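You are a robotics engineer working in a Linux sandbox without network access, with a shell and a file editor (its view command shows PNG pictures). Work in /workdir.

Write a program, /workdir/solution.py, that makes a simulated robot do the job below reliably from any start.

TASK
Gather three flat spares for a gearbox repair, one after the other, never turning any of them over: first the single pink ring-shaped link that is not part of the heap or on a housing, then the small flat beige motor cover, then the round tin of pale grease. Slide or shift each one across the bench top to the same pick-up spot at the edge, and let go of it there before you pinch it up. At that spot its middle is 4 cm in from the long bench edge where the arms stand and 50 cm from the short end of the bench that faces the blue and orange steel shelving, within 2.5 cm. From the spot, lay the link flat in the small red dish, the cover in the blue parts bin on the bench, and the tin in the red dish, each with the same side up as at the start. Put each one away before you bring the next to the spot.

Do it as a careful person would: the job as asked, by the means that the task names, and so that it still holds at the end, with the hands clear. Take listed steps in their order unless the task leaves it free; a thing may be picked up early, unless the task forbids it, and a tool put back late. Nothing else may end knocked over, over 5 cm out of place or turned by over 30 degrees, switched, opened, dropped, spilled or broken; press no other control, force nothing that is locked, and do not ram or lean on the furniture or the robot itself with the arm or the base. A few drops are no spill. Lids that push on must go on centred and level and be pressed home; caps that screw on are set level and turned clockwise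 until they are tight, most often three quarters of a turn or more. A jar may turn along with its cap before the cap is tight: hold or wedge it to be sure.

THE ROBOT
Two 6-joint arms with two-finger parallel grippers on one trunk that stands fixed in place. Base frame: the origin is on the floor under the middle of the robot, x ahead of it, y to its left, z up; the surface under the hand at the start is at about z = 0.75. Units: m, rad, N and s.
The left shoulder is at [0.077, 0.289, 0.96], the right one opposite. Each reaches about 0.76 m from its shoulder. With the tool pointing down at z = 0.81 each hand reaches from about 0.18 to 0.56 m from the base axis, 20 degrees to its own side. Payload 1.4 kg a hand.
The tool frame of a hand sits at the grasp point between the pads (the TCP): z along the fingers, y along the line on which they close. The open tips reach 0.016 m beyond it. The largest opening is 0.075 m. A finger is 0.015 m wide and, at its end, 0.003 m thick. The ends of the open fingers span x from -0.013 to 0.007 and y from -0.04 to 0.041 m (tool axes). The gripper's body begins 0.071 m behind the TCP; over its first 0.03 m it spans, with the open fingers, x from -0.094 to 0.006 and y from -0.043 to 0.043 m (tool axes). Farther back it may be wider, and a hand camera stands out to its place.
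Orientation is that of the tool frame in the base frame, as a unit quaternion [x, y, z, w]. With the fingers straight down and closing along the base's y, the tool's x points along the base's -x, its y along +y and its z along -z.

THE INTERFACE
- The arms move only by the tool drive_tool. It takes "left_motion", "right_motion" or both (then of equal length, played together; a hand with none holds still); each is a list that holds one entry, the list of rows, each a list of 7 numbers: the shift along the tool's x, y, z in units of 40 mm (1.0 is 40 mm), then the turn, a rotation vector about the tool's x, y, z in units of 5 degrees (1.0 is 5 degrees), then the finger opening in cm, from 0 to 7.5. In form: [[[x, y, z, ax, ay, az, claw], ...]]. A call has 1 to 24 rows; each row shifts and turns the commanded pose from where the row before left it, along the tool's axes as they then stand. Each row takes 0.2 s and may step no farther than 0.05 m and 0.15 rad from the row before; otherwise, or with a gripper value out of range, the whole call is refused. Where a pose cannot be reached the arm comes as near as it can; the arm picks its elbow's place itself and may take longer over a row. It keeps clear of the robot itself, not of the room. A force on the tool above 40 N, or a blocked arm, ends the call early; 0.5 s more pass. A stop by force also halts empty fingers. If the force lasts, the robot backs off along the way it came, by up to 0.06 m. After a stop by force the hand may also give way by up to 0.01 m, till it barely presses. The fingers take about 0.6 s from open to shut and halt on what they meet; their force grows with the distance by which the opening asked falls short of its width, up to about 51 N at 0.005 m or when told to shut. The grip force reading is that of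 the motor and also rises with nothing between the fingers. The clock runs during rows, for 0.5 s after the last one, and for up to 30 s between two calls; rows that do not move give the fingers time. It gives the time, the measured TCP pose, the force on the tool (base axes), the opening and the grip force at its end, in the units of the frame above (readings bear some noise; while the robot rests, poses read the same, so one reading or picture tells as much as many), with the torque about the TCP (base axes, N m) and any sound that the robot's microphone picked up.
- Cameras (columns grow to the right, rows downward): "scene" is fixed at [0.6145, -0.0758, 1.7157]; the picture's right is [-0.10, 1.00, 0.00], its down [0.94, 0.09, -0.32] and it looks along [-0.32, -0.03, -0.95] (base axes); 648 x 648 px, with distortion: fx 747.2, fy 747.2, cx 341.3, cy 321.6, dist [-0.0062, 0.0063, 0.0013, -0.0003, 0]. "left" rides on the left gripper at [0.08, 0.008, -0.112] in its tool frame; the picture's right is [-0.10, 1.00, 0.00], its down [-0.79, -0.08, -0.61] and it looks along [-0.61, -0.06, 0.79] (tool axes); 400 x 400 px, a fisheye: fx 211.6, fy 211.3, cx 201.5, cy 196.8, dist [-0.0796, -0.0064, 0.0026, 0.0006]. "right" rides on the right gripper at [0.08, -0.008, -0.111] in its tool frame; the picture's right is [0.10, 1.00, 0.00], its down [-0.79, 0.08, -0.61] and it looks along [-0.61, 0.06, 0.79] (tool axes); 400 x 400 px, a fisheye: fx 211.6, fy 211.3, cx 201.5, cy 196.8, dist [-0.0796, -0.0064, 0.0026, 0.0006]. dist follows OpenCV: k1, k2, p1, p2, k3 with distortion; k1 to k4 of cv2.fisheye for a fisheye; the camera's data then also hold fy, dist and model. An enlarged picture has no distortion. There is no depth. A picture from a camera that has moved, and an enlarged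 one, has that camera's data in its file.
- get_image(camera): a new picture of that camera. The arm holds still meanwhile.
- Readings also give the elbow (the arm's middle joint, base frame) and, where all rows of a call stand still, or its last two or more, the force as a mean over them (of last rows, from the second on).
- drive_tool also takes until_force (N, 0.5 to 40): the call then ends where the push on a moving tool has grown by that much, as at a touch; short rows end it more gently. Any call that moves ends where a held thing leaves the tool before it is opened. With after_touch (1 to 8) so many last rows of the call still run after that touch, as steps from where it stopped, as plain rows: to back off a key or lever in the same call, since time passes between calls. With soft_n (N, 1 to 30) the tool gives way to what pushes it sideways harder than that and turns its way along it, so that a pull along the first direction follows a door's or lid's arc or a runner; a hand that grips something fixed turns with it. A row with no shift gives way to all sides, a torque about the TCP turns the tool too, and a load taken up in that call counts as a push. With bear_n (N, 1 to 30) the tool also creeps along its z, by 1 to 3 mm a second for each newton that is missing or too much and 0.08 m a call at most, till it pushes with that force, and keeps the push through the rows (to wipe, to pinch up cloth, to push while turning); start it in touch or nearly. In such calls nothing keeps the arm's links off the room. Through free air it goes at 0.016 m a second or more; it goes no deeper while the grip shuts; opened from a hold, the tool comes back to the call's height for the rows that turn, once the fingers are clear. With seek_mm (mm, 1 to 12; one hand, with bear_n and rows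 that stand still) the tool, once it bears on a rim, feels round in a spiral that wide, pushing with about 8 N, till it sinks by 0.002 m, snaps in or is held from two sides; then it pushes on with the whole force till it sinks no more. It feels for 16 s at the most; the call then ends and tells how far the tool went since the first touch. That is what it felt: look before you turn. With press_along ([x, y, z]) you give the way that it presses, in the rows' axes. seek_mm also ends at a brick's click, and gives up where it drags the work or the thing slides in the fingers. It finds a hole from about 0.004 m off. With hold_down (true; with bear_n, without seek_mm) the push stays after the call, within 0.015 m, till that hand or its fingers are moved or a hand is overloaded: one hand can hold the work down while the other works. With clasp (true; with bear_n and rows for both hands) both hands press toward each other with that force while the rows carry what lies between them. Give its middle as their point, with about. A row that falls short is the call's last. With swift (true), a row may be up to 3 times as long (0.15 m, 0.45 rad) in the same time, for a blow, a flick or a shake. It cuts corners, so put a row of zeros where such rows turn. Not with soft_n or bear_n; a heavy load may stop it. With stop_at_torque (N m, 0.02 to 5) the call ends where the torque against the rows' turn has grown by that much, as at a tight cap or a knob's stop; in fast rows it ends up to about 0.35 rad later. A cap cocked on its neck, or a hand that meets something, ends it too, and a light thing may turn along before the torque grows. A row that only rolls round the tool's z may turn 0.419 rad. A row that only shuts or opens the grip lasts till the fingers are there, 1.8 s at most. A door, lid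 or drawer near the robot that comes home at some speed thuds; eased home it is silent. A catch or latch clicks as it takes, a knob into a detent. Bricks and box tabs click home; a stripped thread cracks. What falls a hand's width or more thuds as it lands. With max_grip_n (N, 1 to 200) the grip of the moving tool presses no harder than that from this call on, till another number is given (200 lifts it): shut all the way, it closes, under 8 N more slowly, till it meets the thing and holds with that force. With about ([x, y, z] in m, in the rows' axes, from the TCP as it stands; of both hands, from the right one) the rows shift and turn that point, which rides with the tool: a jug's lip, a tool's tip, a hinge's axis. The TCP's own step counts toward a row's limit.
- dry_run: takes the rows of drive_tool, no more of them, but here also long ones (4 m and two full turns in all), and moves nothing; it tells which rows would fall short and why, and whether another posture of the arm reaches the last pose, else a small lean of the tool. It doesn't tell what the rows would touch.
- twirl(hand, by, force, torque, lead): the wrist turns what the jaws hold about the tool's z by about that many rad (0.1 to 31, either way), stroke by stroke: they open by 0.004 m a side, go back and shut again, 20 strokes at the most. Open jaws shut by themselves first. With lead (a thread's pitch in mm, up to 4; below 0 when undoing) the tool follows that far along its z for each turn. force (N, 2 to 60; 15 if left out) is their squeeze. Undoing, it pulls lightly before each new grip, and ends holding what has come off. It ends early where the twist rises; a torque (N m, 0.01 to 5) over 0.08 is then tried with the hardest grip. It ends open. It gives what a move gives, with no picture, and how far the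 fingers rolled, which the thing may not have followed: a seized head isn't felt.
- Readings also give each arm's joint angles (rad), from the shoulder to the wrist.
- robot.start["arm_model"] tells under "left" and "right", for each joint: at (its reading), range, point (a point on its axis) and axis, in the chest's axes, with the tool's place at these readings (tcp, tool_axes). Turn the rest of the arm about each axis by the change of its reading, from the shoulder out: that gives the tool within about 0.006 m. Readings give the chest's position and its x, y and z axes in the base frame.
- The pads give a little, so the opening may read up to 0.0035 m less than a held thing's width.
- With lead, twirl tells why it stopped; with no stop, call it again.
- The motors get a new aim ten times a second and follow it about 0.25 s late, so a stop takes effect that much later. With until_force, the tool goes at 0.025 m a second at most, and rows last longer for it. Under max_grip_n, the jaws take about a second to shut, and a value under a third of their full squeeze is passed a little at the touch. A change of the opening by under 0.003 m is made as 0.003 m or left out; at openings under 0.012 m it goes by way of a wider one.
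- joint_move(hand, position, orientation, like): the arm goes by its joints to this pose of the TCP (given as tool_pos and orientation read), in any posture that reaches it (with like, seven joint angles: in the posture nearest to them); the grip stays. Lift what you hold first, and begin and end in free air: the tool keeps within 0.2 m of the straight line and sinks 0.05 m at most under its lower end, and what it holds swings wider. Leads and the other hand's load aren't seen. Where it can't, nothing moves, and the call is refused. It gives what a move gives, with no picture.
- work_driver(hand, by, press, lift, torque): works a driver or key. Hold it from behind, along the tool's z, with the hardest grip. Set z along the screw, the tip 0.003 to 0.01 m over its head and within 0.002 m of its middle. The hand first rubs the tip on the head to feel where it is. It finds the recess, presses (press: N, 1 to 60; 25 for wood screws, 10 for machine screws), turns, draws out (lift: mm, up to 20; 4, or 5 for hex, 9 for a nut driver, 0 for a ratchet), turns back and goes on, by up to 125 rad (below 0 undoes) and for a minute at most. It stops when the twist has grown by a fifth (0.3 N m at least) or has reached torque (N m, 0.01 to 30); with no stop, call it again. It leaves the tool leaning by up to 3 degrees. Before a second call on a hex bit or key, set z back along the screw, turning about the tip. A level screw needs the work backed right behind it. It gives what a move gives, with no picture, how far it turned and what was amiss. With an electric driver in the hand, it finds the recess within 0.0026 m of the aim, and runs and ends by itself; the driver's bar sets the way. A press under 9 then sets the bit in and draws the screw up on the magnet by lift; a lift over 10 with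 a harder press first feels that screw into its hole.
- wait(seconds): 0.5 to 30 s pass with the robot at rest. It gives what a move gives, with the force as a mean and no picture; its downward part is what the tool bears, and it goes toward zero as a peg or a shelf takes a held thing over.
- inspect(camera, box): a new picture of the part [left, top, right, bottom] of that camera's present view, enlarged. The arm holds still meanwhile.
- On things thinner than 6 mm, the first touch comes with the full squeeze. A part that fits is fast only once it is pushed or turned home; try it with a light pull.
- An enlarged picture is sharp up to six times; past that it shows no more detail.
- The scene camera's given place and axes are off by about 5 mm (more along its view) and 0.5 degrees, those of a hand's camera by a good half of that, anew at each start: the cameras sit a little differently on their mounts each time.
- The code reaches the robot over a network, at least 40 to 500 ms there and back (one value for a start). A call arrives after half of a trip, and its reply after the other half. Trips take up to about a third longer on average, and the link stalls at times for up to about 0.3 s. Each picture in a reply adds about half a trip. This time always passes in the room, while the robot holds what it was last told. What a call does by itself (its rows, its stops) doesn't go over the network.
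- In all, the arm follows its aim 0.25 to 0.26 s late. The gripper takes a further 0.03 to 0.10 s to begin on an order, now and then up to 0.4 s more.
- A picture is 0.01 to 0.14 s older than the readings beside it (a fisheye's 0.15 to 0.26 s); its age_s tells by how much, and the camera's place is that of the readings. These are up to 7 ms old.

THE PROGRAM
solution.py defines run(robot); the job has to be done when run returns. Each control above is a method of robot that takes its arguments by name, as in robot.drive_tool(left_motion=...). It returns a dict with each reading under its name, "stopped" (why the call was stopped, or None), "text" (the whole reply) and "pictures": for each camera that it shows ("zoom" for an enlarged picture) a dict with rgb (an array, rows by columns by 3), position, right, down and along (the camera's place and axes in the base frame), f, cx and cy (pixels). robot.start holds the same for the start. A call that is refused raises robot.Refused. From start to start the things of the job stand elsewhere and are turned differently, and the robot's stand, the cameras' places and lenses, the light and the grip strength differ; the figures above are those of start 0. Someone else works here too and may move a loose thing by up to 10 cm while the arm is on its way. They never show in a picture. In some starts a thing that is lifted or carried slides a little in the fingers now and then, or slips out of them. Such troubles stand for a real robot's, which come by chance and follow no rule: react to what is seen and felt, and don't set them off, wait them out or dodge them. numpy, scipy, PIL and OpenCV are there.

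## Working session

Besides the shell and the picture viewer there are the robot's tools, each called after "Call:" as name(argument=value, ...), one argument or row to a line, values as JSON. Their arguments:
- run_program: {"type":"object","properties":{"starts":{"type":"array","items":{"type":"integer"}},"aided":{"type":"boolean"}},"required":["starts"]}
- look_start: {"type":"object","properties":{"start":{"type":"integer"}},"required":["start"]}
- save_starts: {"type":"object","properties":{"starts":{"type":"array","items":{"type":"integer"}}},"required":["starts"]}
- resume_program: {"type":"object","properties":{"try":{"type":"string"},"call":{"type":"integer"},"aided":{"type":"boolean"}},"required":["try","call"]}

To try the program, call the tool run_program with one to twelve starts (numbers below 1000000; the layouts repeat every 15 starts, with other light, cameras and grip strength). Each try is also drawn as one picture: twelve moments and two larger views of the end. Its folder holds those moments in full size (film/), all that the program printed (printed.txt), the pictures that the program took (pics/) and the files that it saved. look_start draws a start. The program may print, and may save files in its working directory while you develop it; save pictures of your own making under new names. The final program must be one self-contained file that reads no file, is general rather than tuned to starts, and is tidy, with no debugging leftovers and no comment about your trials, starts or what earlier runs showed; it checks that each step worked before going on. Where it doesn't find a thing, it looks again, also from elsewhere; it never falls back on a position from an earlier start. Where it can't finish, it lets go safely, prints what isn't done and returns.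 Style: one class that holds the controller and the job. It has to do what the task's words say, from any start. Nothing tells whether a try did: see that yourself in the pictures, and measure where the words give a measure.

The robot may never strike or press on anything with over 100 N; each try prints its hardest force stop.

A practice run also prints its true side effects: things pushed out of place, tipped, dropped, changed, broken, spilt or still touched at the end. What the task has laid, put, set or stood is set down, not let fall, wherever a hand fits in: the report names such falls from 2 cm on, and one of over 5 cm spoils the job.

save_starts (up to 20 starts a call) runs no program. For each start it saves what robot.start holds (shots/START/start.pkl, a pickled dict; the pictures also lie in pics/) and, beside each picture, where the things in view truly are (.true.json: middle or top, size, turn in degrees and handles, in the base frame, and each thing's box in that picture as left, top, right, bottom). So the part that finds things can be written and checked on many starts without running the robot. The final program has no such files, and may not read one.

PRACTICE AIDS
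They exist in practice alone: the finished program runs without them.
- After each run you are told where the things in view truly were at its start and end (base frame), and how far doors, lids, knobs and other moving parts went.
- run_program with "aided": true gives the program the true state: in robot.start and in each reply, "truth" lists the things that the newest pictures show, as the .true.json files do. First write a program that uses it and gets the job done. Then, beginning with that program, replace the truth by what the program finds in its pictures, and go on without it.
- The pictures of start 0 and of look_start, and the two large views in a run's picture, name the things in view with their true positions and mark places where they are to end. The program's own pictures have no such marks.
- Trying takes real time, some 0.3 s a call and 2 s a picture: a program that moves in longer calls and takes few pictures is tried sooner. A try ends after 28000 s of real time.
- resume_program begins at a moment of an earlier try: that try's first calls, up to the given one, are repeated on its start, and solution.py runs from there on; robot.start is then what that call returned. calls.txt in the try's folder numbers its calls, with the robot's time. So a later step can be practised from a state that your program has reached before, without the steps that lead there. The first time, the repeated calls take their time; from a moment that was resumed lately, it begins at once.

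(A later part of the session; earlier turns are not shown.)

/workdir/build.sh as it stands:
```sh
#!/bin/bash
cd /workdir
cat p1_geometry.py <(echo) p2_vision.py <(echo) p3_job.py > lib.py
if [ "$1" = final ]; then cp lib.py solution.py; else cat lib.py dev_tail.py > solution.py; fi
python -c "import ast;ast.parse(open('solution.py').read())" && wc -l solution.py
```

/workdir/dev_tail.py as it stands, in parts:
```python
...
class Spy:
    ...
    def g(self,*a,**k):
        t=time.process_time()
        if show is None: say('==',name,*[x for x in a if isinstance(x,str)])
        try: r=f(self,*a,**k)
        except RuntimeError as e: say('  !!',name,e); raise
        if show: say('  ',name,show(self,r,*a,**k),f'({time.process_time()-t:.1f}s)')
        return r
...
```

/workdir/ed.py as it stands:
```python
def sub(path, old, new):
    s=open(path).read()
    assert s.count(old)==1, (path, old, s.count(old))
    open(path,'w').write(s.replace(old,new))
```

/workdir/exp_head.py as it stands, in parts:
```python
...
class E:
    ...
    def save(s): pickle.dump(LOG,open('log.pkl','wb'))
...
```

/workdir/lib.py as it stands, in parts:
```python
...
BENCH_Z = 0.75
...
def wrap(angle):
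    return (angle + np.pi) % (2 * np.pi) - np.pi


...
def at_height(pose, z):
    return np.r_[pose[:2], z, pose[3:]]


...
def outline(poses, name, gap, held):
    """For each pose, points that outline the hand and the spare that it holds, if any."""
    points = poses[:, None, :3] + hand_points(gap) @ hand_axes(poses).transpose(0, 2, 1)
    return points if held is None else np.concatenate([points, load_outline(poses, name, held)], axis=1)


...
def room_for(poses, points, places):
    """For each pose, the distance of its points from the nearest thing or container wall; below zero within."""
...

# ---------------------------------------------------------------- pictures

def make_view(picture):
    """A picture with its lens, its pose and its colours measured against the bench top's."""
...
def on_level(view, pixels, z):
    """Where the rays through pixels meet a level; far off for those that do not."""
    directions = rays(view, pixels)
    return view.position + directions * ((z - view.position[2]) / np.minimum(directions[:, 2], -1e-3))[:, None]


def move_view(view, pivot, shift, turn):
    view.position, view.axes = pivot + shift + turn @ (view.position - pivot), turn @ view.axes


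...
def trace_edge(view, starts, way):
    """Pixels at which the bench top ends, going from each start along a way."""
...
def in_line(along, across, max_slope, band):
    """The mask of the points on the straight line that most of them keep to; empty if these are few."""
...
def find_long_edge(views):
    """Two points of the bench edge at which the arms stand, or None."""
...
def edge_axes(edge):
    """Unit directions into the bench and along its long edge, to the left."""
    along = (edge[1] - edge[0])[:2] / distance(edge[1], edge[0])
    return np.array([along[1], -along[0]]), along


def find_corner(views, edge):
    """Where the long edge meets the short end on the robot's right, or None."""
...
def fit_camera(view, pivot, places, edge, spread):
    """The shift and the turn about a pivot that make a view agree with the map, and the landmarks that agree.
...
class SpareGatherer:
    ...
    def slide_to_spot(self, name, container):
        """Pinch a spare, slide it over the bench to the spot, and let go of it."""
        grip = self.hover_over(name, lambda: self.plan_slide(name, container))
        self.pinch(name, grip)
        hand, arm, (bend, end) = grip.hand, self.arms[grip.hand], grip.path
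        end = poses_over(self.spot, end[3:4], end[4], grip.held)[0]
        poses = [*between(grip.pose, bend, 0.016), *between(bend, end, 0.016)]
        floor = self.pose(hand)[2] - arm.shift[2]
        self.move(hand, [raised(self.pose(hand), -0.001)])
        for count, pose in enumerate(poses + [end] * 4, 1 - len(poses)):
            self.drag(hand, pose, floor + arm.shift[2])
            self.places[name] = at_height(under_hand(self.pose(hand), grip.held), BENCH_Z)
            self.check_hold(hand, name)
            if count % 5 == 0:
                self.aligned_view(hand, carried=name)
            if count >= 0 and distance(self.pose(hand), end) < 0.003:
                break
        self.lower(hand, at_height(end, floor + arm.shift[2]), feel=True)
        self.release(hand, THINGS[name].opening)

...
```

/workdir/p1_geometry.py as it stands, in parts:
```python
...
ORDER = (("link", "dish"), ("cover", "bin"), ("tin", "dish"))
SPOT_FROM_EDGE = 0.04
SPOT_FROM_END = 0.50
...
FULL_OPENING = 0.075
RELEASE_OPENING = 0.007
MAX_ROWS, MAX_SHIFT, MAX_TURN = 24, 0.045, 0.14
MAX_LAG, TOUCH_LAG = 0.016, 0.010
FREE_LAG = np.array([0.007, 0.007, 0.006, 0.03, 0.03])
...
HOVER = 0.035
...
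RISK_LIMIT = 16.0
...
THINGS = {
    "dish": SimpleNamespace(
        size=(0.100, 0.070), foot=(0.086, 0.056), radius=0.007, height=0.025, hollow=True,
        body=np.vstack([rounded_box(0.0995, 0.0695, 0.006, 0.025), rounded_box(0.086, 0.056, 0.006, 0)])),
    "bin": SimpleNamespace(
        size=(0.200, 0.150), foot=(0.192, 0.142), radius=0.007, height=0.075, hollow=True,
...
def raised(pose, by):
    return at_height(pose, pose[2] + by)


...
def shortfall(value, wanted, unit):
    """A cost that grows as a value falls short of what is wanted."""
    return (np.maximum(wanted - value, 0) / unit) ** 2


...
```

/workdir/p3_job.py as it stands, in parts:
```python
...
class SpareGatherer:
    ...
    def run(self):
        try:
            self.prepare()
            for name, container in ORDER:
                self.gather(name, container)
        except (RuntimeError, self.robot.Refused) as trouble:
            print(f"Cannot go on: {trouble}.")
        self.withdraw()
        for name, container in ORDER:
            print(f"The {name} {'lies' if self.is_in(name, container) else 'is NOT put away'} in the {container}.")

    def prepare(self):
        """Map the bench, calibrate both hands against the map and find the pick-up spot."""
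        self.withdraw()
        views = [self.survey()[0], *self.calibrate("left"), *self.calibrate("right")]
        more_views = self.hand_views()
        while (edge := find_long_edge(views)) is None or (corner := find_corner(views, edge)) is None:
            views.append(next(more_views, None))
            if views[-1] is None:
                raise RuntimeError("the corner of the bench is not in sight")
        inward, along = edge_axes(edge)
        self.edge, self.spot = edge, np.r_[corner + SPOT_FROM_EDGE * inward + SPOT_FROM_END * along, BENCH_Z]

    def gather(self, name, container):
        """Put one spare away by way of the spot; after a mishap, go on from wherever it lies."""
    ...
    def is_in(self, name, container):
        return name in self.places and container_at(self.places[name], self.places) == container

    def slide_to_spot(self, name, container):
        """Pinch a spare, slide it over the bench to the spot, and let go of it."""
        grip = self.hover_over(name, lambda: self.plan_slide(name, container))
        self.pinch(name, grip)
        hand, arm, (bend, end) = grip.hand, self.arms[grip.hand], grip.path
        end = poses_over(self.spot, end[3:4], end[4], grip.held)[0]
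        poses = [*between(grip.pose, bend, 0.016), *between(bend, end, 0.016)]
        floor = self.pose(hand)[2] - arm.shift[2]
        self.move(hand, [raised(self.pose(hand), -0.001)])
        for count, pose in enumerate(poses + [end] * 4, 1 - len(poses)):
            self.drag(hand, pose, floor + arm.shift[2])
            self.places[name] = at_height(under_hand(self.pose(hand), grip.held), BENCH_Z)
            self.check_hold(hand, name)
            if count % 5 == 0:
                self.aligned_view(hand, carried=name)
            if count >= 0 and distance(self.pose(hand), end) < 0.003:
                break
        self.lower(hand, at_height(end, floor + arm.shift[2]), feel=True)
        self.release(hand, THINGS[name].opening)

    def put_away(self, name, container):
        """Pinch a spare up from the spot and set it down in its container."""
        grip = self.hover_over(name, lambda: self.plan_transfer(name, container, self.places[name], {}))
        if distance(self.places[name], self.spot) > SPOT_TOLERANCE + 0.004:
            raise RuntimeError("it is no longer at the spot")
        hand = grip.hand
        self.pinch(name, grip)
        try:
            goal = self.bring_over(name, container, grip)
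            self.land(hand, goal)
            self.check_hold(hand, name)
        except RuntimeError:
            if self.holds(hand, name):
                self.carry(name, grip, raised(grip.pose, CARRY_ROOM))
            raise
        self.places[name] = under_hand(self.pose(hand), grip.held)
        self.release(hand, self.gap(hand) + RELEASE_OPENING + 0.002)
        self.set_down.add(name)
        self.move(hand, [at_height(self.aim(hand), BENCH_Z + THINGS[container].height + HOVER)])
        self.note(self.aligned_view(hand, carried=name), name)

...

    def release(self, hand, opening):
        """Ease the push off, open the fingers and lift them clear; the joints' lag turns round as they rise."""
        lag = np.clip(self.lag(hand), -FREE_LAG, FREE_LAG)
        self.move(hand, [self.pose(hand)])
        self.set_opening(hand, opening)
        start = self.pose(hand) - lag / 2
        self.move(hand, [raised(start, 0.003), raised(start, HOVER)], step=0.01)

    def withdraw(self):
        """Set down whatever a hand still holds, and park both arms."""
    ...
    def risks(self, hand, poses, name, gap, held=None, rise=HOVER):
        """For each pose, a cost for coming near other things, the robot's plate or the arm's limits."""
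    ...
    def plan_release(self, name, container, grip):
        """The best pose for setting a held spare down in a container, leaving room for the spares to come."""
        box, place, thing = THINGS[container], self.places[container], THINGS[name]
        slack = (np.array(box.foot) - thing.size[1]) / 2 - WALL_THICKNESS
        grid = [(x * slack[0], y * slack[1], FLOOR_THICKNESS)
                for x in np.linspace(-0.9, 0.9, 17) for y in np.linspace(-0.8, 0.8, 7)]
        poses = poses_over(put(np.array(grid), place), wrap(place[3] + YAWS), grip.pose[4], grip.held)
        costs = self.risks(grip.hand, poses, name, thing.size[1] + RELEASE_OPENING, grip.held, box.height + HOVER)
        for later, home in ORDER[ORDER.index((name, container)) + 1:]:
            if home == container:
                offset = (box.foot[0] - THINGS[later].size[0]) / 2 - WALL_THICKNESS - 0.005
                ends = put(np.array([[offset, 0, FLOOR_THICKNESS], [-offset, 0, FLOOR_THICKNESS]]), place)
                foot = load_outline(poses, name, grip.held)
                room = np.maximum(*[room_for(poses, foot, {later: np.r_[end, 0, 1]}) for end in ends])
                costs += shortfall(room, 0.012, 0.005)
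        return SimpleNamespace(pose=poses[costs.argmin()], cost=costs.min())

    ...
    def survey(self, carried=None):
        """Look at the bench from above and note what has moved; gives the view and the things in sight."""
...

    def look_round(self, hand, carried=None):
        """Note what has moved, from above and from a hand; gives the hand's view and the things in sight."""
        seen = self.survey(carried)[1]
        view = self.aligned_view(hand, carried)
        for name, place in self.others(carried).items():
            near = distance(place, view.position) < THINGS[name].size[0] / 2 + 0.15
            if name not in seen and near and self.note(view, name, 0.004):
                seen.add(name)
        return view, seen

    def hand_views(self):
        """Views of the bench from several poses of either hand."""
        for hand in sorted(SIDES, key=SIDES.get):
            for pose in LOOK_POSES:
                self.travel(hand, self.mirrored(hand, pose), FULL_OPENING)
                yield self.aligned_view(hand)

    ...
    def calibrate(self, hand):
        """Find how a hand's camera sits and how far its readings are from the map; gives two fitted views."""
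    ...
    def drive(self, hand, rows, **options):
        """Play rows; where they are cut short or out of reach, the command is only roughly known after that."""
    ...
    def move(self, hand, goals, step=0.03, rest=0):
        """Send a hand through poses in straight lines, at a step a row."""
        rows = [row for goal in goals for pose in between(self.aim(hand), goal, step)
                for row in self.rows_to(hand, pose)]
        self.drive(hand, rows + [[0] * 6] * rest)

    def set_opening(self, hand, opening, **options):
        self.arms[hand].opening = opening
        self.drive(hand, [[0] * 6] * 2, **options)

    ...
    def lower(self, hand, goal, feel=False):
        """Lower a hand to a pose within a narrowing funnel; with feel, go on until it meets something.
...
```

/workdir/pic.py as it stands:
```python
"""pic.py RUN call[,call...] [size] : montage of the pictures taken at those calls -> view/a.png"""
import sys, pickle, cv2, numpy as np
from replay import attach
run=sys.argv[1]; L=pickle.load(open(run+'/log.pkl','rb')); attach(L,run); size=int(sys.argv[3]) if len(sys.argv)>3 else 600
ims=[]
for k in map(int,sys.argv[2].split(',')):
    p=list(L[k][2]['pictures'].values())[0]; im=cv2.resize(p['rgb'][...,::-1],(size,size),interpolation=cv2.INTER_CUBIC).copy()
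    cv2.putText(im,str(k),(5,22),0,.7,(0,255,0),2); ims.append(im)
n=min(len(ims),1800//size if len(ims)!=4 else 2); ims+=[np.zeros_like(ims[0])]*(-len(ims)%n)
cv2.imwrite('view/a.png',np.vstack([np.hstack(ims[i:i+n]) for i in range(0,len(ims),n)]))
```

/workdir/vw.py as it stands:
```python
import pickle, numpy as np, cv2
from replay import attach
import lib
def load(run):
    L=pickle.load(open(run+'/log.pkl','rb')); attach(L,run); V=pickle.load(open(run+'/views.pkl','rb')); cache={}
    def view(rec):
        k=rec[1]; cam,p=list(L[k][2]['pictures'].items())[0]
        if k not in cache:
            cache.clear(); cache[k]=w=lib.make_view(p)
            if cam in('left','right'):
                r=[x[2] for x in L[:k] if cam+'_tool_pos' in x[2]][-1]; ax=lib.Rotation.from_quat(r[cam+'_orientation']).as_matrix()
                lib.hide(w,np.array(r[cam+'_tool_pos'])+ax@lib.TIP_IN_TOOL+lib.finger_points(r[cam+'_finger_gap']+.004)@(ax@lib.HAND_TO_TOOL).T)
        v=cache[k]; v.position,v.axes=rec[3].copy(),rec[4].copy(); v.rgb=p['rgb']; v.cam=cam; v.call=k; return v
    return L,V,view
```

```bash
cd /workdir && tail -42 runs/018_start40/dev.txt | cut -c1-260; cat > t_wedge.py <<'E'
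"""model room and opening reached at each release in the dish"""
import sys,re,pickle
from lib import *
pat=re.compile(r'    (\d+) t\d+ (\w) n\d+ \[(.*?)\] lag \[(.*?)\] g([\d.]+)')
for run in sys.argv[1:]:
    dev=open(run+'/dev.txt').read().split('\n'); kind=None; V=pickle.load(open(run+'/views.pkl','rb'))
    for i,l in enumerate(dev):
        if l.startswith('== slide_to') or l.startswith('== put_away'): kind=l.split()[1][:3]+' '+l.split()[2]
        if l.startswith('== release') and kind=='put tin':
            a,b=pat.match(dev[i+1]),pat.match(dev[i+2]); P=np.array(b.group(3).split(),float); P=np.r_[P[:3]/1000,np.radians(P[3:])]
            dish=[r for r in V if r[1]<int(a.group(1))][-1][5]['dish']
            G=np.array([P+[x,y,0,0,0] for x in np.arange(-.006,.0061,.001) for y in np.arange(-.006,.0061,.001)])
            S=max(g for g in np.arange(.04,.08,.001) if room_for(G,outline(G,'tin',g,None),{'dish':dish}).max()>0)
            print(run[5:],f'lean {np.degrees(P[4]):.0f} rel yaw {np.degrees(wrap(2*(P[3]-dish[3]))/2):.0f} S {S*1000:.0f} opened by {float(b.group(5))-float(a.group(5)):.1f} to {b.group(5)}')
E
python t_wedge.py runs/018_start* runs/017_start* runs/015_start*
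```

```text
    373 get_image right 
   align right bin d [-8.0 -0.1 7.3] shift [-1.7 -0.3 6.5] turn [-0.2 -2.9  2.9]
   note dish () False  cands  (0.0s)
    374 t593 r n8 [401.1 -3.6 906.7 22 17] lag [1.1 -3.6 -3.3] g56.6/0 F [-4 -4 -1]   |link [419.0 22.0 898.0] y-83 t32 |tin [392.0 7.0 889.0] y-179 t32 |dish [414.0 11.0 900.0] y-146 t32
    375 get_image right 
   align right bin,edge d [4.0 2.6 -7.7] shift [2.3 2.3 -1.1] turn [-0.1 -2.9  2.2]
   note dish () False  cands  (0.0s)
    376 t599 r n19 [249.9 -448.6 981.2 -0 0] lag [-0.1 1.4 -3.8] g57.0/0 F [-3  2 -3]   |link [268.0 -446.0 971.0] y-108 t15 |tin [236.0 -451.0 971.0] y162 t15 |dish [261.0 -455.0 976.0] y-168 t15
    377 t601 l n7 [291.1 328.3 931.7 -0 1] lag [1.1 -1.7 1.7] g74.9/0 F [0 0 1]  
    378 get_image left 
   align left bin,edge d [-1.8 -0.3 -0.6] shift [1.3 -3.5 -1.8] turn [-1.6  0.1  3.5]
   note dish () False  cands  (0.0s)
    379 t604 l n8 [307.6 181.5 912.0 -17 -0] lag [-2.4 1.5 2.0] g74.9/0 F [-3  2  0]  
    380 get_image left 
   align left bin,edge d [-4.7 -1.5 0.8] shift [-3.3 -4.9 -1.0] turn [ 0.  -1.   3.6]
   note dish () False  cands  (0.0s)
    381 t607 l n7 [418.4 141.1 980.9 0 28] lag [-1.6 1.1 0.9] g74.9/0 F [-2  2 -1]   |link [269.0 -446.0 972.0] y-108 t15
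    382 get_image left 
   align left bin d [-2.9 3.9 4.4] shift [-6.2 -1.1 3.4] turn [-1.4  0.4  2.9]
   note dish () False  cands  (0.0s)
    383 t610 l n8 [400.8 1.3 912.0 -22 18] lag [0.8 1.3 2.0] g74.9/0 F [-3  4 -1]   |tin [237.0 -451.0 971.0] y163 t15
    384 get_image left 
   align left bin,edge d [7.8 -2.1 -4.6] shift [1.6 -3.2 -1.3] turn [0.  1.2 3. ]
   note dish () False  cands  (0.0s)
  !! locate the dish cannot be seen
== withdraw
    385 t616 l n19 [250.0 447.8 983.5 -0 0] lag [-0.0 -2.2 -1.5] g74.9/0 F [-1 -2 -2]  
== locate
    386 get_image scene 
   survey dish?[470.6 -66.4 750.0 147 1] d[209.6 388.6] bin[509.6 -249.9 750.0 10 1] d[0.6 -3.9] link?[453.3 -57.3 754.0 45 1] d[184.3 388.7] cover[469.1 -259.9 754.0 11 1] d[2.1 -3.9] tin?[481.2 -77.1 753.0 -63 1] d[244.2 373.9] (0.4s)
    387 get_image scene 
   survey dish?[470.6 -66.4 750.0 147 1] d[209.6 388.6] bin[509.6 -249.9 750.0 10 1] d[0.6 -3.9] link?[453.3 -57.3 754.0 45 1] d[184.3 388.7] cover[469.1 -259.9 754.0 11 1] d[2.1 -3.9] tin?[481.2 -77.1 753.0 -63 1] d[244.2 373.9] (0.4s)
    388 t620 r n7 [292.7 -332.2 929.4 0 1] lag [2.7 -2.2 -0.6] g57.4/0 F [ 0 -1  0]   |link [313.0 -325.0 920.0] y-107 t16 |tin [281.0 -330.0 920.0] y163 t16 |dish [305.0 -333.0 924.0] y-168 t16
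    389 get_image right 
   align right edge d [2.6 0.0 0.1] shift [4.9 2.3 -1.1] turn [-0.1 -3.3  2.3]
   note dish () False  cands  (0.0s)
    390 t623 r n8 [309.2 -180.6 907.0 17 -0] lag [-0.8 -0.6 -3.0] g74.9/0 F [-1 -2 -1]   |link [286.0 -154.0 752.0] y175 t177 |cover [468.0 -256.0 760.0] y11 t0 |tin [308.0 -303.0 760.0] y170 t0 |dish [283.0 -142.0 765.0] y123 t4 |bin [511.0 -246.0 787.0] y-81
    391 get_image right 
   align right bin,edge d [1.0 -2.1 -1.6] shift [5.9 0.2 -2.6] turn [-0.6 -2.9  2.3]
   note dish () True [285.1 -147.7 750.0 123 1] d[2.1 -5.7] cands 0.97/1.04/0.97 (0.1s)
== withdraw
    392 t627 r n12 [246.6 -448.9 980.5 -0 0] lag [-3.4 1.1 -4.5] g74.9/0 F [-3  2 -2]  
018_start15 lean 22 rel yaw -45 S 70 opened by 8.9 to 49.9
018_start16 lean 23 rel yaw -59 S 75 opened by 9.0 to 50.3
018_start19 lean 12 rel yaw -60 S 79 opened by 9.0 to 50.3
018_start20 lean -20 rel yaw -1 S 50 opened by 8.6 to 49.6
018_start22 lean 18 rel yaw -60 S 76 opened by 9.0 to 50.3
018_start26 lean 22 rel yaw 89 S 71 opened by 9.0 to 50.4
018_start27 lean -20 rel yaw 0 S 50 opened by 8.9 to 49.9
018_start29 lean 18 rel yaw 45 S 57 opened by 9.0 to 50.2
018_start33 lean -0 rel yaw 89 S 71 opened by 9.0 to 50.0
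018_start38 lean 29 rel yaw 45 S 70 opened by 8.8 to 50.4
018_start40 lean -20 rel yaw -15 S 44 opened by 7.6 to 48.6
018_start44 lean 23 rel yaw -60 S 70 opened by 8.8 to 49.9
017_start10 lean 18 rel yaw 44 S 56 opened by 8.9 to 49.9
017_start17 lean 22 rel yaw -43 S 61 opened by 8.9 to 50.2
017_start18 lean -9 rel yaw 90 S 73 opened by 9.0 to 50.3
017_start21 lean 29 rel yaw -46 S 66 opened by 8.9 to 50.2
017_start23 lean -20 rel yaw 16 S 50 opened by 8.9 to 49.9
017_start24 lean 31 rel yaw -75 S 69 opened by 9.0 to 50.0
017_start25 lean 17 rel yaw -45 S 64 opened by 9.0 to 50.1
017_start28 lean 12 rel yaw -60 S 79 opened by 9.0 to 49.8
015_start11 lean 23 rel yaw 61 S 65 opened by 8.9 to 50.2
015_start12 lean -9 rel yaw 25 S 79 opened by 10.0 to 10.0
015_start12 lean 18 rel yaw -45 S 60 opened by 9.1 to 50.1
015_start13 lean 24 rel yaw 60 S 67 opened by 8.9 to 49.9
015_start14 lean 1 rel yaw 74 S 79 opened by 9.0 to 50.3
015_start2 lean 29 rel yaw -59 S 72 opened by 9.0 to 50.0
015_start8 lean 29 rel yaw 31 S 55 opened by 9.1 to 50.4
015_start9 lean 13 rel yaw 60 S 79 opened by 9.0 to 50.2
```

```bash
cd /workdir && python - <<'E'
from ed import sub
sub('p1_geometry.py','RELEASE_OPENING = 0.007\n','RELEASE_PLAY, SLIDE_PLAY = 0.006, 0.014\n')
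sub('p3_job.py','''    def release(self, hand, opening):
        """Ease the push off, open the fingers and lift them clear; the joints' lag turns round as they rise."""
        lag = np.clip(self.lag(hand), -FREE_LAG, FREE_LAG)
        self.move(hand, [self.pose(hand)])
        self.set_opening(hand, opening)
        start = self.pose(hand) - lag / 2
        self.move(hand, [raised(start, 0.003), raised(start, HOVER)], step=0.01)
''','''    def release(self, hand, play):
        """Ease the push off, open the fingers by some play and lift them; the joints' lag turns round on the way up.

        Fingers that then cannot open further are wedged in a container: they go back down and open less.
        """
        gap = self.gap(hand)
        for opening in (gap + play, gap + play / 2):
            pose, lag = self.pose(hand), np.clip(self.lag(hand), -FREE_LAG, FREE_LAG)
            self.move(hand, [pose])
            self.set_opening(hand, opening)
            self.move(hand, [raised(pose - lag / 2, up) for up in (0.003, HOVER)], step=0.01)
            self.set_opening(hand, opening + 0.012)
            if self.gap(hand) > self.arms[hand].opening - 0.004:
                return
            self.lower(hand, pose, feel=True)
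        raise RuntimeError(f"the {hand} hand's fingers are wedged")
''')
sub('p3_job.py','self.release(hand, THINGS[name].opening)','self.release(hand, SLIDE_PLAY)')
sub('p3_job.py','''        self.release(hand, self.gap(hand) + RELEASE_OPENING + 0.002)
        self.set_down''','''        self.release(hand, RELEASE_PLAY)
        self.set_down''')
sub('p3_job.py','self.release(hand, self.gap(hand) + RELEASE_OPENING + 0.002)','self.release(hand, RELEASE_PLAY)')
sub('p3_job.py','''        self.arms[hand].opening = opening
        self.drive(hand, [[0] * 6] * 2, **options)''','''        self.arms[hand].opening = min(opening, FULL_OPENING)
        self.drive(hand, [[0] * 6] * 2, **options)''')
sub('p3_job.py','''        costs = self.risks(grip.hand, poses, name, thing.size[1] + RELEASE_OPENING, grip.held, box.height + HOVER)
''','''        gap = thing.size[1] + RELEASE_PLAY
        costs = self.risks(grip.hand, poses, name, gap, grip.held, box.height + HOVER)
        good = costs <= costs.min() + RISK_LIMIT
        poses, costs = poses[good], costs[good]
        costs += shortfall(room_for(poses, outline(poses, name, gap, None), {container: place}), 0.005, 0.001)
''')
sub('p3_job.py','''        try:
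            self.prepare()
            for name, container in ORDER:
                self.gather(name, container)
        except (RuntimeError, self.robot.Refused) as trouble:
            print(f"Cannot go on: {trouble}.")
        self.withdraw()
        for name, container in ORDER:
            print(f"The {name} {'lies' if self.is_in(name, container) else 'is NOT put away'} in the {container}.")
''','''        gathered = set()
        try:
            self.prepare()
            for name, container in ORDER:
                self.gather(name, container)
                gathered.add(name)
        except (RuntimeError, self.robot.Refused) as trouble:
            print(f"Cannot go on: {trouble}.")
        self.withdraw()
        for name, container in ORDER:
            done = name in gathered and self.is_in(name, container)
            print(f"The {name} {'lies' if done else 'is NOT put away'} in the {container}.")
''')
E
sed -i 's/RELEASE_OPENING/RELEASE_PLAY/' t_plan.py; ./build.sh dev; python t_rel2.py | head -4; python t_plan.py 0 8 > /tmp/p0.txt & python t_plan.py 8 15 > /tmp/p1.txt; wait; grep -h "^   [lct]" /tmp/p0.txt /tmp/p1.txt | awk '{printf "%s ", $1; for(i=1;i<=NF;i++) if($i=="|"){f=i}; for(i=f-2;i<=NF;i++) printf "%s ",$i; print ""}' | sort -s -k1,1
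```

```text
1348 solution.py
{'dish': '[471 -66 147 57]', 'bin': '[510 -250 10 57]', 'tin': '[251 -105 109 57]'} [array([ 0.0027, -0.0022, -0.01  ]), array([ 0.0053, -0.0057, -0.0001])]
right [251 -105 -56 -20] 0.2 [460 -59 147 -20] 20.0 strain 1.6 {'dish': np.float64(0.9), 'bin': np.float64(50.0)}
left [251 -105 49 -20] 0.6 [462 -61 72 -20] 50.6 strain 18.7 {'dish': np.float64(-0.0), 'bin': np.float64(50.0)}
left [251 -105 -71 0] 1.9 [462 -64 87 0] 37.1 strain 31.3 {'dish': np.float64(2.6), 'bin': np.float64(50.0)}
cover c0.5 1.0s | r [300 -100 58 6] [521 -254 3 6] c0.1 room 21.7 st 0.90 at 34,0 
cover c0.4 1.1s | r [300 -50 115 0] [494 -218 11 0] c0.0 room 21.9 st 0.91 at 42,0 
cover c0.4 1.2s | r [350 -50 37 17] [580 -243 1 17] c0.4 room 13.0 st 0.92 at -34,27 
cover c2.6 1.8s | r [250 -100 -69 -10] [435 -299 16 -10] c1.4 room 14.6 st 0.86 at -51,0 
cover c1.7 1.1s | r [250 -50 70 -10] [504 -232 85 -10] c0.2 room 16.8 st 0.89 at -42,0 
cover c5.8 1.1s | r [250 0 90 12] [525 -138 22 12] c0.8 room 20.9 st 0.91 at 42,-0 
cover c2.7 1.1s | r [350 0 35 22] [581 -132 10 22] c2.6 room 5.2 st 0.92 at 59,13 
cover c0.5 0.8s | r [300 -50 106 17] [565 -163 7 17] c0.3 room 14.6 st 0.92 at 51,-0 
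cover c1.3 1.2s | r [250 -50 77 0] [477 -144 6 0] c0.6 room 21.9 st 0.92 at -34,0 
cover c1.7 0.9s | r [300 0 95 17] [551 -122 -16 17] c1.5 room 8.4 st 0.93 at -51,-13 
cover c1.7 1.2s | r [250 -100 72 0] [467 -253 10 0] c0.5 room 21.9 st 0.85 at -42,0 
cover c0.3 1.1s | r [300 -100 125 12] [553 -217 -15 12] c0.2 room 20.9 st 0.92 at 42,0 
cover c1.2 1.4s | r [250 -50 52 -20] [499 -282 80 -20] c0.4 room 14.6 st 0.90 at 51,0 
cover c0.4 1.1s | r [300 -50 130 12] [542 -221 -2 12] c0.2 room 18.4 st 0.90 at -17,-13 
cover c3.4 1.1s | r [250 -50 83 17] [581 -221 3 17] c2.7 room 13.0 st 0.93 at 34,-27 
link c4.5 2.5s | l [300 -98 -70 17] [472 -5 -16 17] c4.3 room 6.1 st 0.90 at -21,4 
link c8.5 5.5s | r [298 -45 120 17] [495 -28 30 17] c4.8 room 5.1 st 0.90 at 21,-4 
link c5.9 2.1s | l [353 -48 -128 12] [514 97 -87 12] c3.8 room 6.1 st 0.92 at -21,4 
link c3.2 3.3s | r [249 -105 90 0] [444 -63 80 0] c3.0 room 6.1 st 0.90 at -21,4 
link c5.1 3.9s | r [249 -55 91 0] [408 7 -32 0] c3.1 room 6.1 st 0.89 at -21,4 
link c3.9 3.0s | l [249 -5 -89 12] [468 89 -28 12] c3.7 room 6.1 st 0.84 at 21,-4 
link c9.7 1.8s | l [356 -3 -17 22] [534 68 -74 22] c5.5 room 5.3 st 0.92 at 21,-4 
link c4.2 2.1s | l [299 -46 -60 6] [472 77 -69 6] c3.2 room 6.1 st 0.90 at -21,4 
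link c6.6 3.0s | l [249 -55 -95 12] [477 134 -61 12] c3.7 room 6.1 st 0.82 at 21,-4 
link c4.2 2.9s | l [303 1 -144 12] [495 73 24 12] c3.7 room 6.1 st 0.91 at -21,4 
link c6.0 2.2s | r [251 -95 87 12] [459 -41 57 12] c3.7 room 6.1 st 0.87 at -21,4 
link c4.9 1.5s | l [295 -104 -132 17] [513 69 5 17] c4.3 room 6.1 st 0.90 at -21,4 
link c4.6 4.1s | r [249 -55 88 0] [420 0 -24 0] c3.0 room 6.1 st 0.92 at 21,-4 
link c4.3 1.7s | l [301 -55 -63 12] [495 103 4 12] c3.7 room 6.1 st 0.88 at 21,-4 
link c3.4 3.1s | l [251 -45 -91 0] [421 44 -8 0] c3.0 room 6.1 st 0.90 at 21,-4 
tin c2.5 1.9s | r [300 -100 85 22] [488 25 14 22] c2.3 room 5.6 st 0.91 at 13,0 
tin c2.8 1.7s | r [300 -50 67 22] [485 4 45 22] c2.6 room 5.0 st 0.88 at -13,0 
tin c2.5 1.3s | l [350 -50 -132 22] [548 92 -57 22] c2.7 room 5.0 st 0.91 at 13,0 
tin c4.8 2.4s | r [250 -100 74 -10] [416 -47 80 -10] c4.1 room 3.2 st 0.94 at 11,-1 
tin c4.8 2.7s | r [250 -50 72 -10] [434 27 148 -10] c3.9 room 3.8 st 0.89 at 11,-1 
tin c4.3 2.1s | l [250 0 -73 0] [444 66 -13 0] c4.1 room 3.8 st 0.92 at -11,1 
tin c3.1 0.9s | l [350 0 -130 28] [568 71 -59 28] c2.9 room 4.9 st 0.92 at -13,0 
tin c2.9 1.5s | l [300 -50 -140 22] [506 82 -39 22] c2.7 room 5.0 st 0.83 at 13,0 
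tin c4.6 1.9s | l [250 -50 -77 -10] [445 128 -61 -10] c3.9 room 3.2 st 0.93 at -11,1 
tin c2.6 1.8s | l [300 0 -102 22] [488 107 54 22] c2.3 room 5.6 st 0.86 at 13,-0 
tin c4.8 1.9s | r [250 -100 90 22] [482 -67 27 22] c4.1 room 5.0 st 0.80 at 13,0 
tin c3.0 1.5s | l [300 -100 -141 22] [506 35 -25 22] c2.7 room 5.0 st 0.87 at 13,0 
tin c6.0 2.3s | l [250 -50 -82 6] [442 27 -54 6] c5.2 room 4.4 st 0.91 at -13,-0 
tin c2.9 1.6s | l [300 -50 -141 22] [488 69 -26 22] c2.7 room 5.0 st 0.81 at -13,0 
tin c4.5 1.9s | l [250 -50 -74 0] [436 73 -8 0] c4.2 room 3.8 st 0.90 at -11,1 
```

```bash
cd /workdir && grep -h "prepare spot" runs/018_start*/dev.txt | sed 's/.*spot err//' | tr '\n' ' '; echo; sed -n '/== slide_to_spot link/,/== withdraw/p' runs/018_start19/dev.txt | grep -v "survey\|get_image\|inspect" | cut -c1-170 | sed -n '18,48p'
```

```text
 [-1.7 5.1] (1.8s)  [-2.3 -2.8] (2.0s)  [0.8 3.3] (1.9s)  [1.0 -5.4] (1.8s)  [-1.6 7.3] (2.0s)  [-0.9 -2.6] (1.6s)  [0.2 -1.9] (2.2s)  [-1.8 -1.8] (1.9s)  [1.2 5.8] (1.9s)  [0.1 -13.1] (1.8s)  [0.5 5.1] (1.9s)  [-0.0 5.5] (2.0s) 
    36 t41 r n1 [357.3 -141.2 751.8 31 17] lag [3.6 2.2 10.9] g27.5/0 F [0 0 9]  
    37 t42 r n1 [357.4 -141.4 752.6 31 17] lag [3.7 2.0 3.8] g27.5/0 F [2 1 2]  
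   touch right dz 1.0
   note link () True [359.1 -141.5 750.0 -163 1] d[-2.9 0.5] cands 0.88/1.02/0.88 (0.1s)
    39 t44 r n2 [359.3 -142.2 751.2 31 18] lag [4.6 0.6 3.4] g14.4/6 F [1 0 2]   |link [364.0 -143.0 752.0] y-177 t0
    40 t45 r n1 [359.6 -143.0 751.3 31 18] lag [0.3 -0.8 1.1] g14.4/7 F [-1  0  2]  
    41 t46 r n2 [352.2 -131.3 751.6 35 18] lag [6.7 0.5 1.9] g14.4/6 F [3 1 1]   |link [357.0 -133.0 752.0] y-173 t0
    42 t47 r n2 [334.7 -123.0 751.8 40 18] lag [6.7 0.9 2.2] g14.4/6 F [3 2 2]   |link [340.0 -124.0 752.0] y-169 t0
    43 t48 r n2 [324.6 -113.3 751.8 44 18] lag [7.7 1.8 2.3] g14.4/6 F [ 5  1 -1]   |link [330.0 -114.0 752.0] y-164 t0
    44 t49 r n2 [312.5 -105.5 751.9 48 18] lag [7.0 1.3 2.3] g14.4/6 F [3 2 1]   |link [318.0 -107.0 752.0] y-160 t0
    45 t50 r n2 [301.6 -93.5 751.9 53 18] lag [7.1 3.6 2.5] g14.4/6 F [1 1 2]   |link [307.0 -94.0 752.0] y-155 t0
   align right bin,cover,edge d [-0.4 -2.0 -0.5] shift [-2.0 -4.9 -0.8] turn [-0.  -0.3 -3. ]
    47 t51 r n2 [291.8 -87.3 751.7 58 18] lag [8.2 2.6 2.8] g14.4/6 F [3 1 1]   |link [298.0 -86.0 752.0] y-150 t0
    48 t52 r n2 [279.5 -75.8 752.1 62 18] lag [6.8 3.5 3.4] g14.4/6 F [2 1 1]   |link [285.0 -74.0 752.0] y-146 t0
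    49 t53 r n2 [269.8 -66.5 752.1 67 18] lag [7.8 4.2 4.1] g14.4/6 F [-1 -2  3]   |link [276.0 -65.0 752.0] y-141 t0
    50 t54 r n2 [258.2 -55.9 752.5 71 18] lag [7.3 5.9 4.9] g14.4/6 F [1 1 2]   |link [264.0 -54.0 752.0] y-137 t1
    51 t55 r n2 [247.7 -48.6 752.6 76 18] lag [7.6 5.4 4.4] g14.4/5 F [ 0 -2  5]   |link [253.0 -47.0 752.0] y-133 t1
   align right dish,bin,cover,edge d [-0.0 -4.8 1.3] shift [-2.1 -9.7 0.5] turn [-1.3 -0.1 -2. ]
    53 t56 r n1 [245.8 -51.4 753.9 76 18] lag [5.7 2.0 3.8] g14.4/6 F [2 3 1]   |link [251.0 -45.0 752.0] y-133 t1
    54 t57 r n1 [245.5 -50.6 753.9 76 18] lag [4.1 -0.5 5.5] g14.4/6 F [-1 -3  4]   |link [251.0 -44.0 752.0] y-133 t1
    55 t58 r n1 [248.5 -44.7 753.8 77 18] lag [5.5 2.8 7.3] g14.4/5 F [-1 -2  5]   |link [254.0 -39.0 752.0] y-133 t1
    56 t58 r n1 [250.0 -42.9 754.0 77 19] lag [8.5 7.9 9.0] g14.4/6 F [0 1 4]   |link [256.0 -36.0 752.0] y-132 t1
    57 t59 r n2 [251.5 -40.2 754.0 77 20] lag [11.7 13.7 12.0] g14.3/6 F [2 1 7]   |link [257.0 -33.0 752.0] y-132 t2
== release right
    58 t60 r n1 [252.1 -40.8 754.3 77 20] lag [0.7 -0.6 0.3] g14.3/6 F [ 1  0 -1]   |link [256.0 -33.0 752.0] y-132 t1
    59 t61 r n2 [247.8 -39.7 754.6 76 20] lag [-3.7 0.5 0.6] g28.2/0 F [-2 -1  3]  
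    60 t63 r n5 [249.0 -38.8 786.9 77 20] lag [-2.3 -2.6 -5.7] g28.3/0 F [ 0  0 -3]  
== withdraw
== slide_to_spot link dish
   plan_slide right [250.2 -39.3 750.6 79 6] cost 4.2 path [246.8 -50.4 750.6 79 6] [246.4 -51.7 750.6 79 6] (2.8s)
    65 t76 r n19 [253.1 -37.8 789.0 79 6] lag [2.9 1.5 3.4] g27.0/0 F [-1  1  2]  
```

```bash
cd /workdir && python - <<'E'
from ed import sub
sub('p3_job.py','''        self.lower(hand, at_height(end, floor + arm.shift[2]), feel=True)
''','')
E
./build.sh dev; cat > t_corner.py <<'E'
import sys,re
from lib import *
from vw import load
import lib
rows=[]
for run in sys.argv[1:]:
    L,V,view=load(run); fits=[r for r in V if r[0]=='fit']; cal=[r for r in fits if r[2][1] is None]; edge=[r for r in fits if r[2][1] is not None][0][2][1]
    P,T=cal[0][5],cal[0][6]; off=np.mean([P[n][:2]-T[n][:2] for n in('link','cover') if n in T and n in P],axis=0); true=T['spot'][1]-.5+off[1]
    inward,along=edge_axes(edge); starts=[edge[0,:2]+i*inward for i in np.arange(.02,.25,.008)]
    def est(v):
        o=on_level(v,trace_edge(v,starts,-.45*along),BENCH_Z)[:,:2]-edge[0,:2]; o=o[in_line(o@inward,o@along,.05,.006)]
        if len(o)<8: return np.nan,0
        return ((edge[0,:2]+along*np.mean(o@along))[1]-true)*1000,len(o)
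    k=[i for i,l in enumerate(L) if l[0]=='get_image' and l[1]['camera']=='scene'][0]; out=[est(make_view(L[k][2]['pictures']['scene']))]
    R=[r for r in cal if L[r[1]][1]['camera']=='right']; out2=[]
    for r in R[:2]:
        v=view(r); sh,tu,lm=fit_camera(v,r[2][0],r[5],None,r[2][2]); move_view(v,r[2][0],sh,tu); out.append(est(v))
        v=view(r); sh,tu,lm=fit_camera(v,r[2][0],r[5],edge,r[2][2]); move_view(v,r[2][0],sh,tu); out2.append(est(v))
    sc=np.polyfit([T[n][1] for n in P if n in T],[P[n][1]-T[n][1] for n in P if n in T],1)[0]*500
    rows.append([o[0] for o in out+out2]+[sc]); print(run[5:],int(run.split('start')[1])%15,*[f'{e:6.1f}({n})' for e,n in out+out2],f'scale {sc:.1f}')
rows=np.array(rows); print(np.nanmean(rows,0).round(1),np.sqrt(np.nanmean(rows**2,0)).round(1),np.nanmax(np.abs(rows),0).round(1)); np.save('/tmp/corner.npy',rows)
E
python t_corner.py runs/018_start* runs/017_start* runs/015_start* 2>&1 | sort -k2,2n
```

```text
1347 solution.py
[27.2 -0.8 -0.6 -0.2 -1.7 -0.7] [50.8  5.7  6.2  4.  10.1  3.6] [123.   12.8  11.2   8.   31.7   7.9]
018_start15 0    nan(0)    6.0(29)    nan(0)    5.2(28)    6.1(8) scale -0.2
018_start16 1    nan(0)   -3.7(28)    nan(0)   -3.1(29)    nan(0) scale -2.4
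015_start2 2    nan(0)    8.0(21)    5.4(11)    8.0(21)    7.1(11) scale -0.9
017_start17 2    3.4(25)    6.5(20)    8.5(13)    5.6(20)    9.4(13) scale -0.3
017_start18 3    nan(0)   -4.4(29)    nan(0)   -5.8(29)    nan(0) scale 4.5
018_start33 3    nan(0)    5.8(29)    nan(0)    4.6(29)    nan(0) scale -4.7
018_start19 4    3.9(23)    2.6(29)    nan(0)    0.8(29)    nan(0) scale -7.9
018_start20 5    nan(0)   -6.2(28)   -4.5(8)   -5.4(28)   -6.0(8) scale -2.4
017_start21 6   -0.2(29)   -0.1(17)   -9.0(29)   -2.7(17)   -8.9(29) scale 6.7
018_start22 7   87.9(16)    7.3(29)    8.3(8)    7.0(29)    6.7(8) scale -3.9
015_start8 8    nan(0)   -9.6(29)    nan(0)    0.0(29)   -0.0(8) scale -3.3
017_start23 8    nan(0)   -9.8(29)    nan(0)   -4.2(29)    nan(0) scale -0.7
018_start38 8    nan(0)  -12.8(29)    nan(0)   -5.5(29)    nan(0) scale 1.0
015_start9 9   -1.5(29)   -8.8(21)   -3.9(9)   -1.5(22)   -2.6(11) scale 4.1
017_start24 9    8.9(29)   -6.6(21)    5.0(21)    0.5(22)    5.5(20) scale -4.6
015_start10 10   22.8(14)   -0.4(29)    nan(0)   -1.0(29)    nan(0) scale 1.3
017_start10 10   22.1(13)    1.0(29)    nan(0)   -0.2(29)    nan(0) scale 1.4
017_start25 10    nan(0)    2.1(29)    nan(0)    1.3(29)    nan(0) scale -1.6
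018_start40 10    nan(0)    5.1(29)    nan(0)    4.8(29)    nan(0) scale -6.8
015_start11 11   -2.6(26)   -3.2(29)    0.1(11)   -1.4(29)   -2.9(12) scale 0.6
018_start26 11    0.5(19)   -3.7(29)  -11.2(11)   -5.6(29)  -31.7(10) scale -3.0
015_start12 12    nan(0)   -2.8(29)   -1.3(11)   -4.5(29)   -2.5(11) scale 2.9
018_start27 12  110.2(13)   -1.5(29)    nan(0)   -2.0(29)    nan(0) scale -0.6
015_start13 13    nan(0)    0.4(26)   -4.7(10)    0.3(26)   -5.2(8) scale 1.9
017_start28 13    nan(0)    1.8(27)    0.4(9)   -0.4(27)    0.8(9) scale 5.0
015_start14 14  123.0(14)   -0.6(29)    nan(0)   -1.7(29)    nan(0) scale -3.6
018_start29 14   -1.1(24)   -1.6(29)    nan(0)   -3.9(29)    nan(0) scale 2.2
018_start44 14    4.2(25)    6.8(29)    nan(0)    5.1(29)    nan(0) scale -3.0
```

```bash
cd /workdir && python - <<'E'
from ed import sub
sub('p3_job.py','''        views = [self.survey()[0], *self.calibrate("left"), *self.calibrate("right")]
        more_views = self.hand_views()
        while (edge := find_long_edge(views)) is None or (corner := find_corner(views, edge)) is None:
            views.append(next(more_views, None))
            if views[-1] is None:
                raise RuntimeError("the corner of the bench is not in sight")
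        inward, along = edge_axes(edge)
        self.edge, self.spot = edge, np.r_[corner + SPOT_FROM_EDGE * inward + SPOT_FROM_END * along, BENCH_Z]
''','''        first_views = [self.survey()[0], *self.calibrate("left"), *self.calibrate("right")]
        self.edge = self.search("the long edge", find_long_edge, first_views)
        corner = self.search("the short end", lambda views: find_corner(views, self.edge), [])
        inward, along = edge_axes(self.edge)
        self.spot = np.r_[corner + SPOT_FROM_EDGE * inward + SPOT_FROM_END * along, BENCH_Z]
''')
sub('p3_job.py','''    def look_round(self, hand, carried=None):''','''    def search(self, what, finder, views):
        """Add views from the hands until a finder gives a part of the bench."""
        more_views = self.hand_views()
        while not views or (found := finder(views)) is None:
            views.append(next(more_views, None))
            if views[-1] is None:
                raise RuntimeError(f"{what} of the bench is not in sight")
        return found

    def look_round(self, hand, carried=None):''')
E
./build.sh dev; python pic.py runs/018_start22 $(grep -m1 "get_image scene" runs/018_start22/dev.txt | awk '{print $1}'),$(grep -m2 "get_image right" runs/018_start22/dev.txt | tail -1| awk '{print $1}'),$(grep -m2 "get_image right" runs/018_start22/dev.txt | tail -1| awk '{print $1+2}') 600; grep -m5 "get_image" runs/018_start22/dev.txt
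```

```text
1353 solution.py
    3 get_image scene 
    10 get_image left 
    12 get_image left 
    14 get_image left 
    17 get_image right 
```

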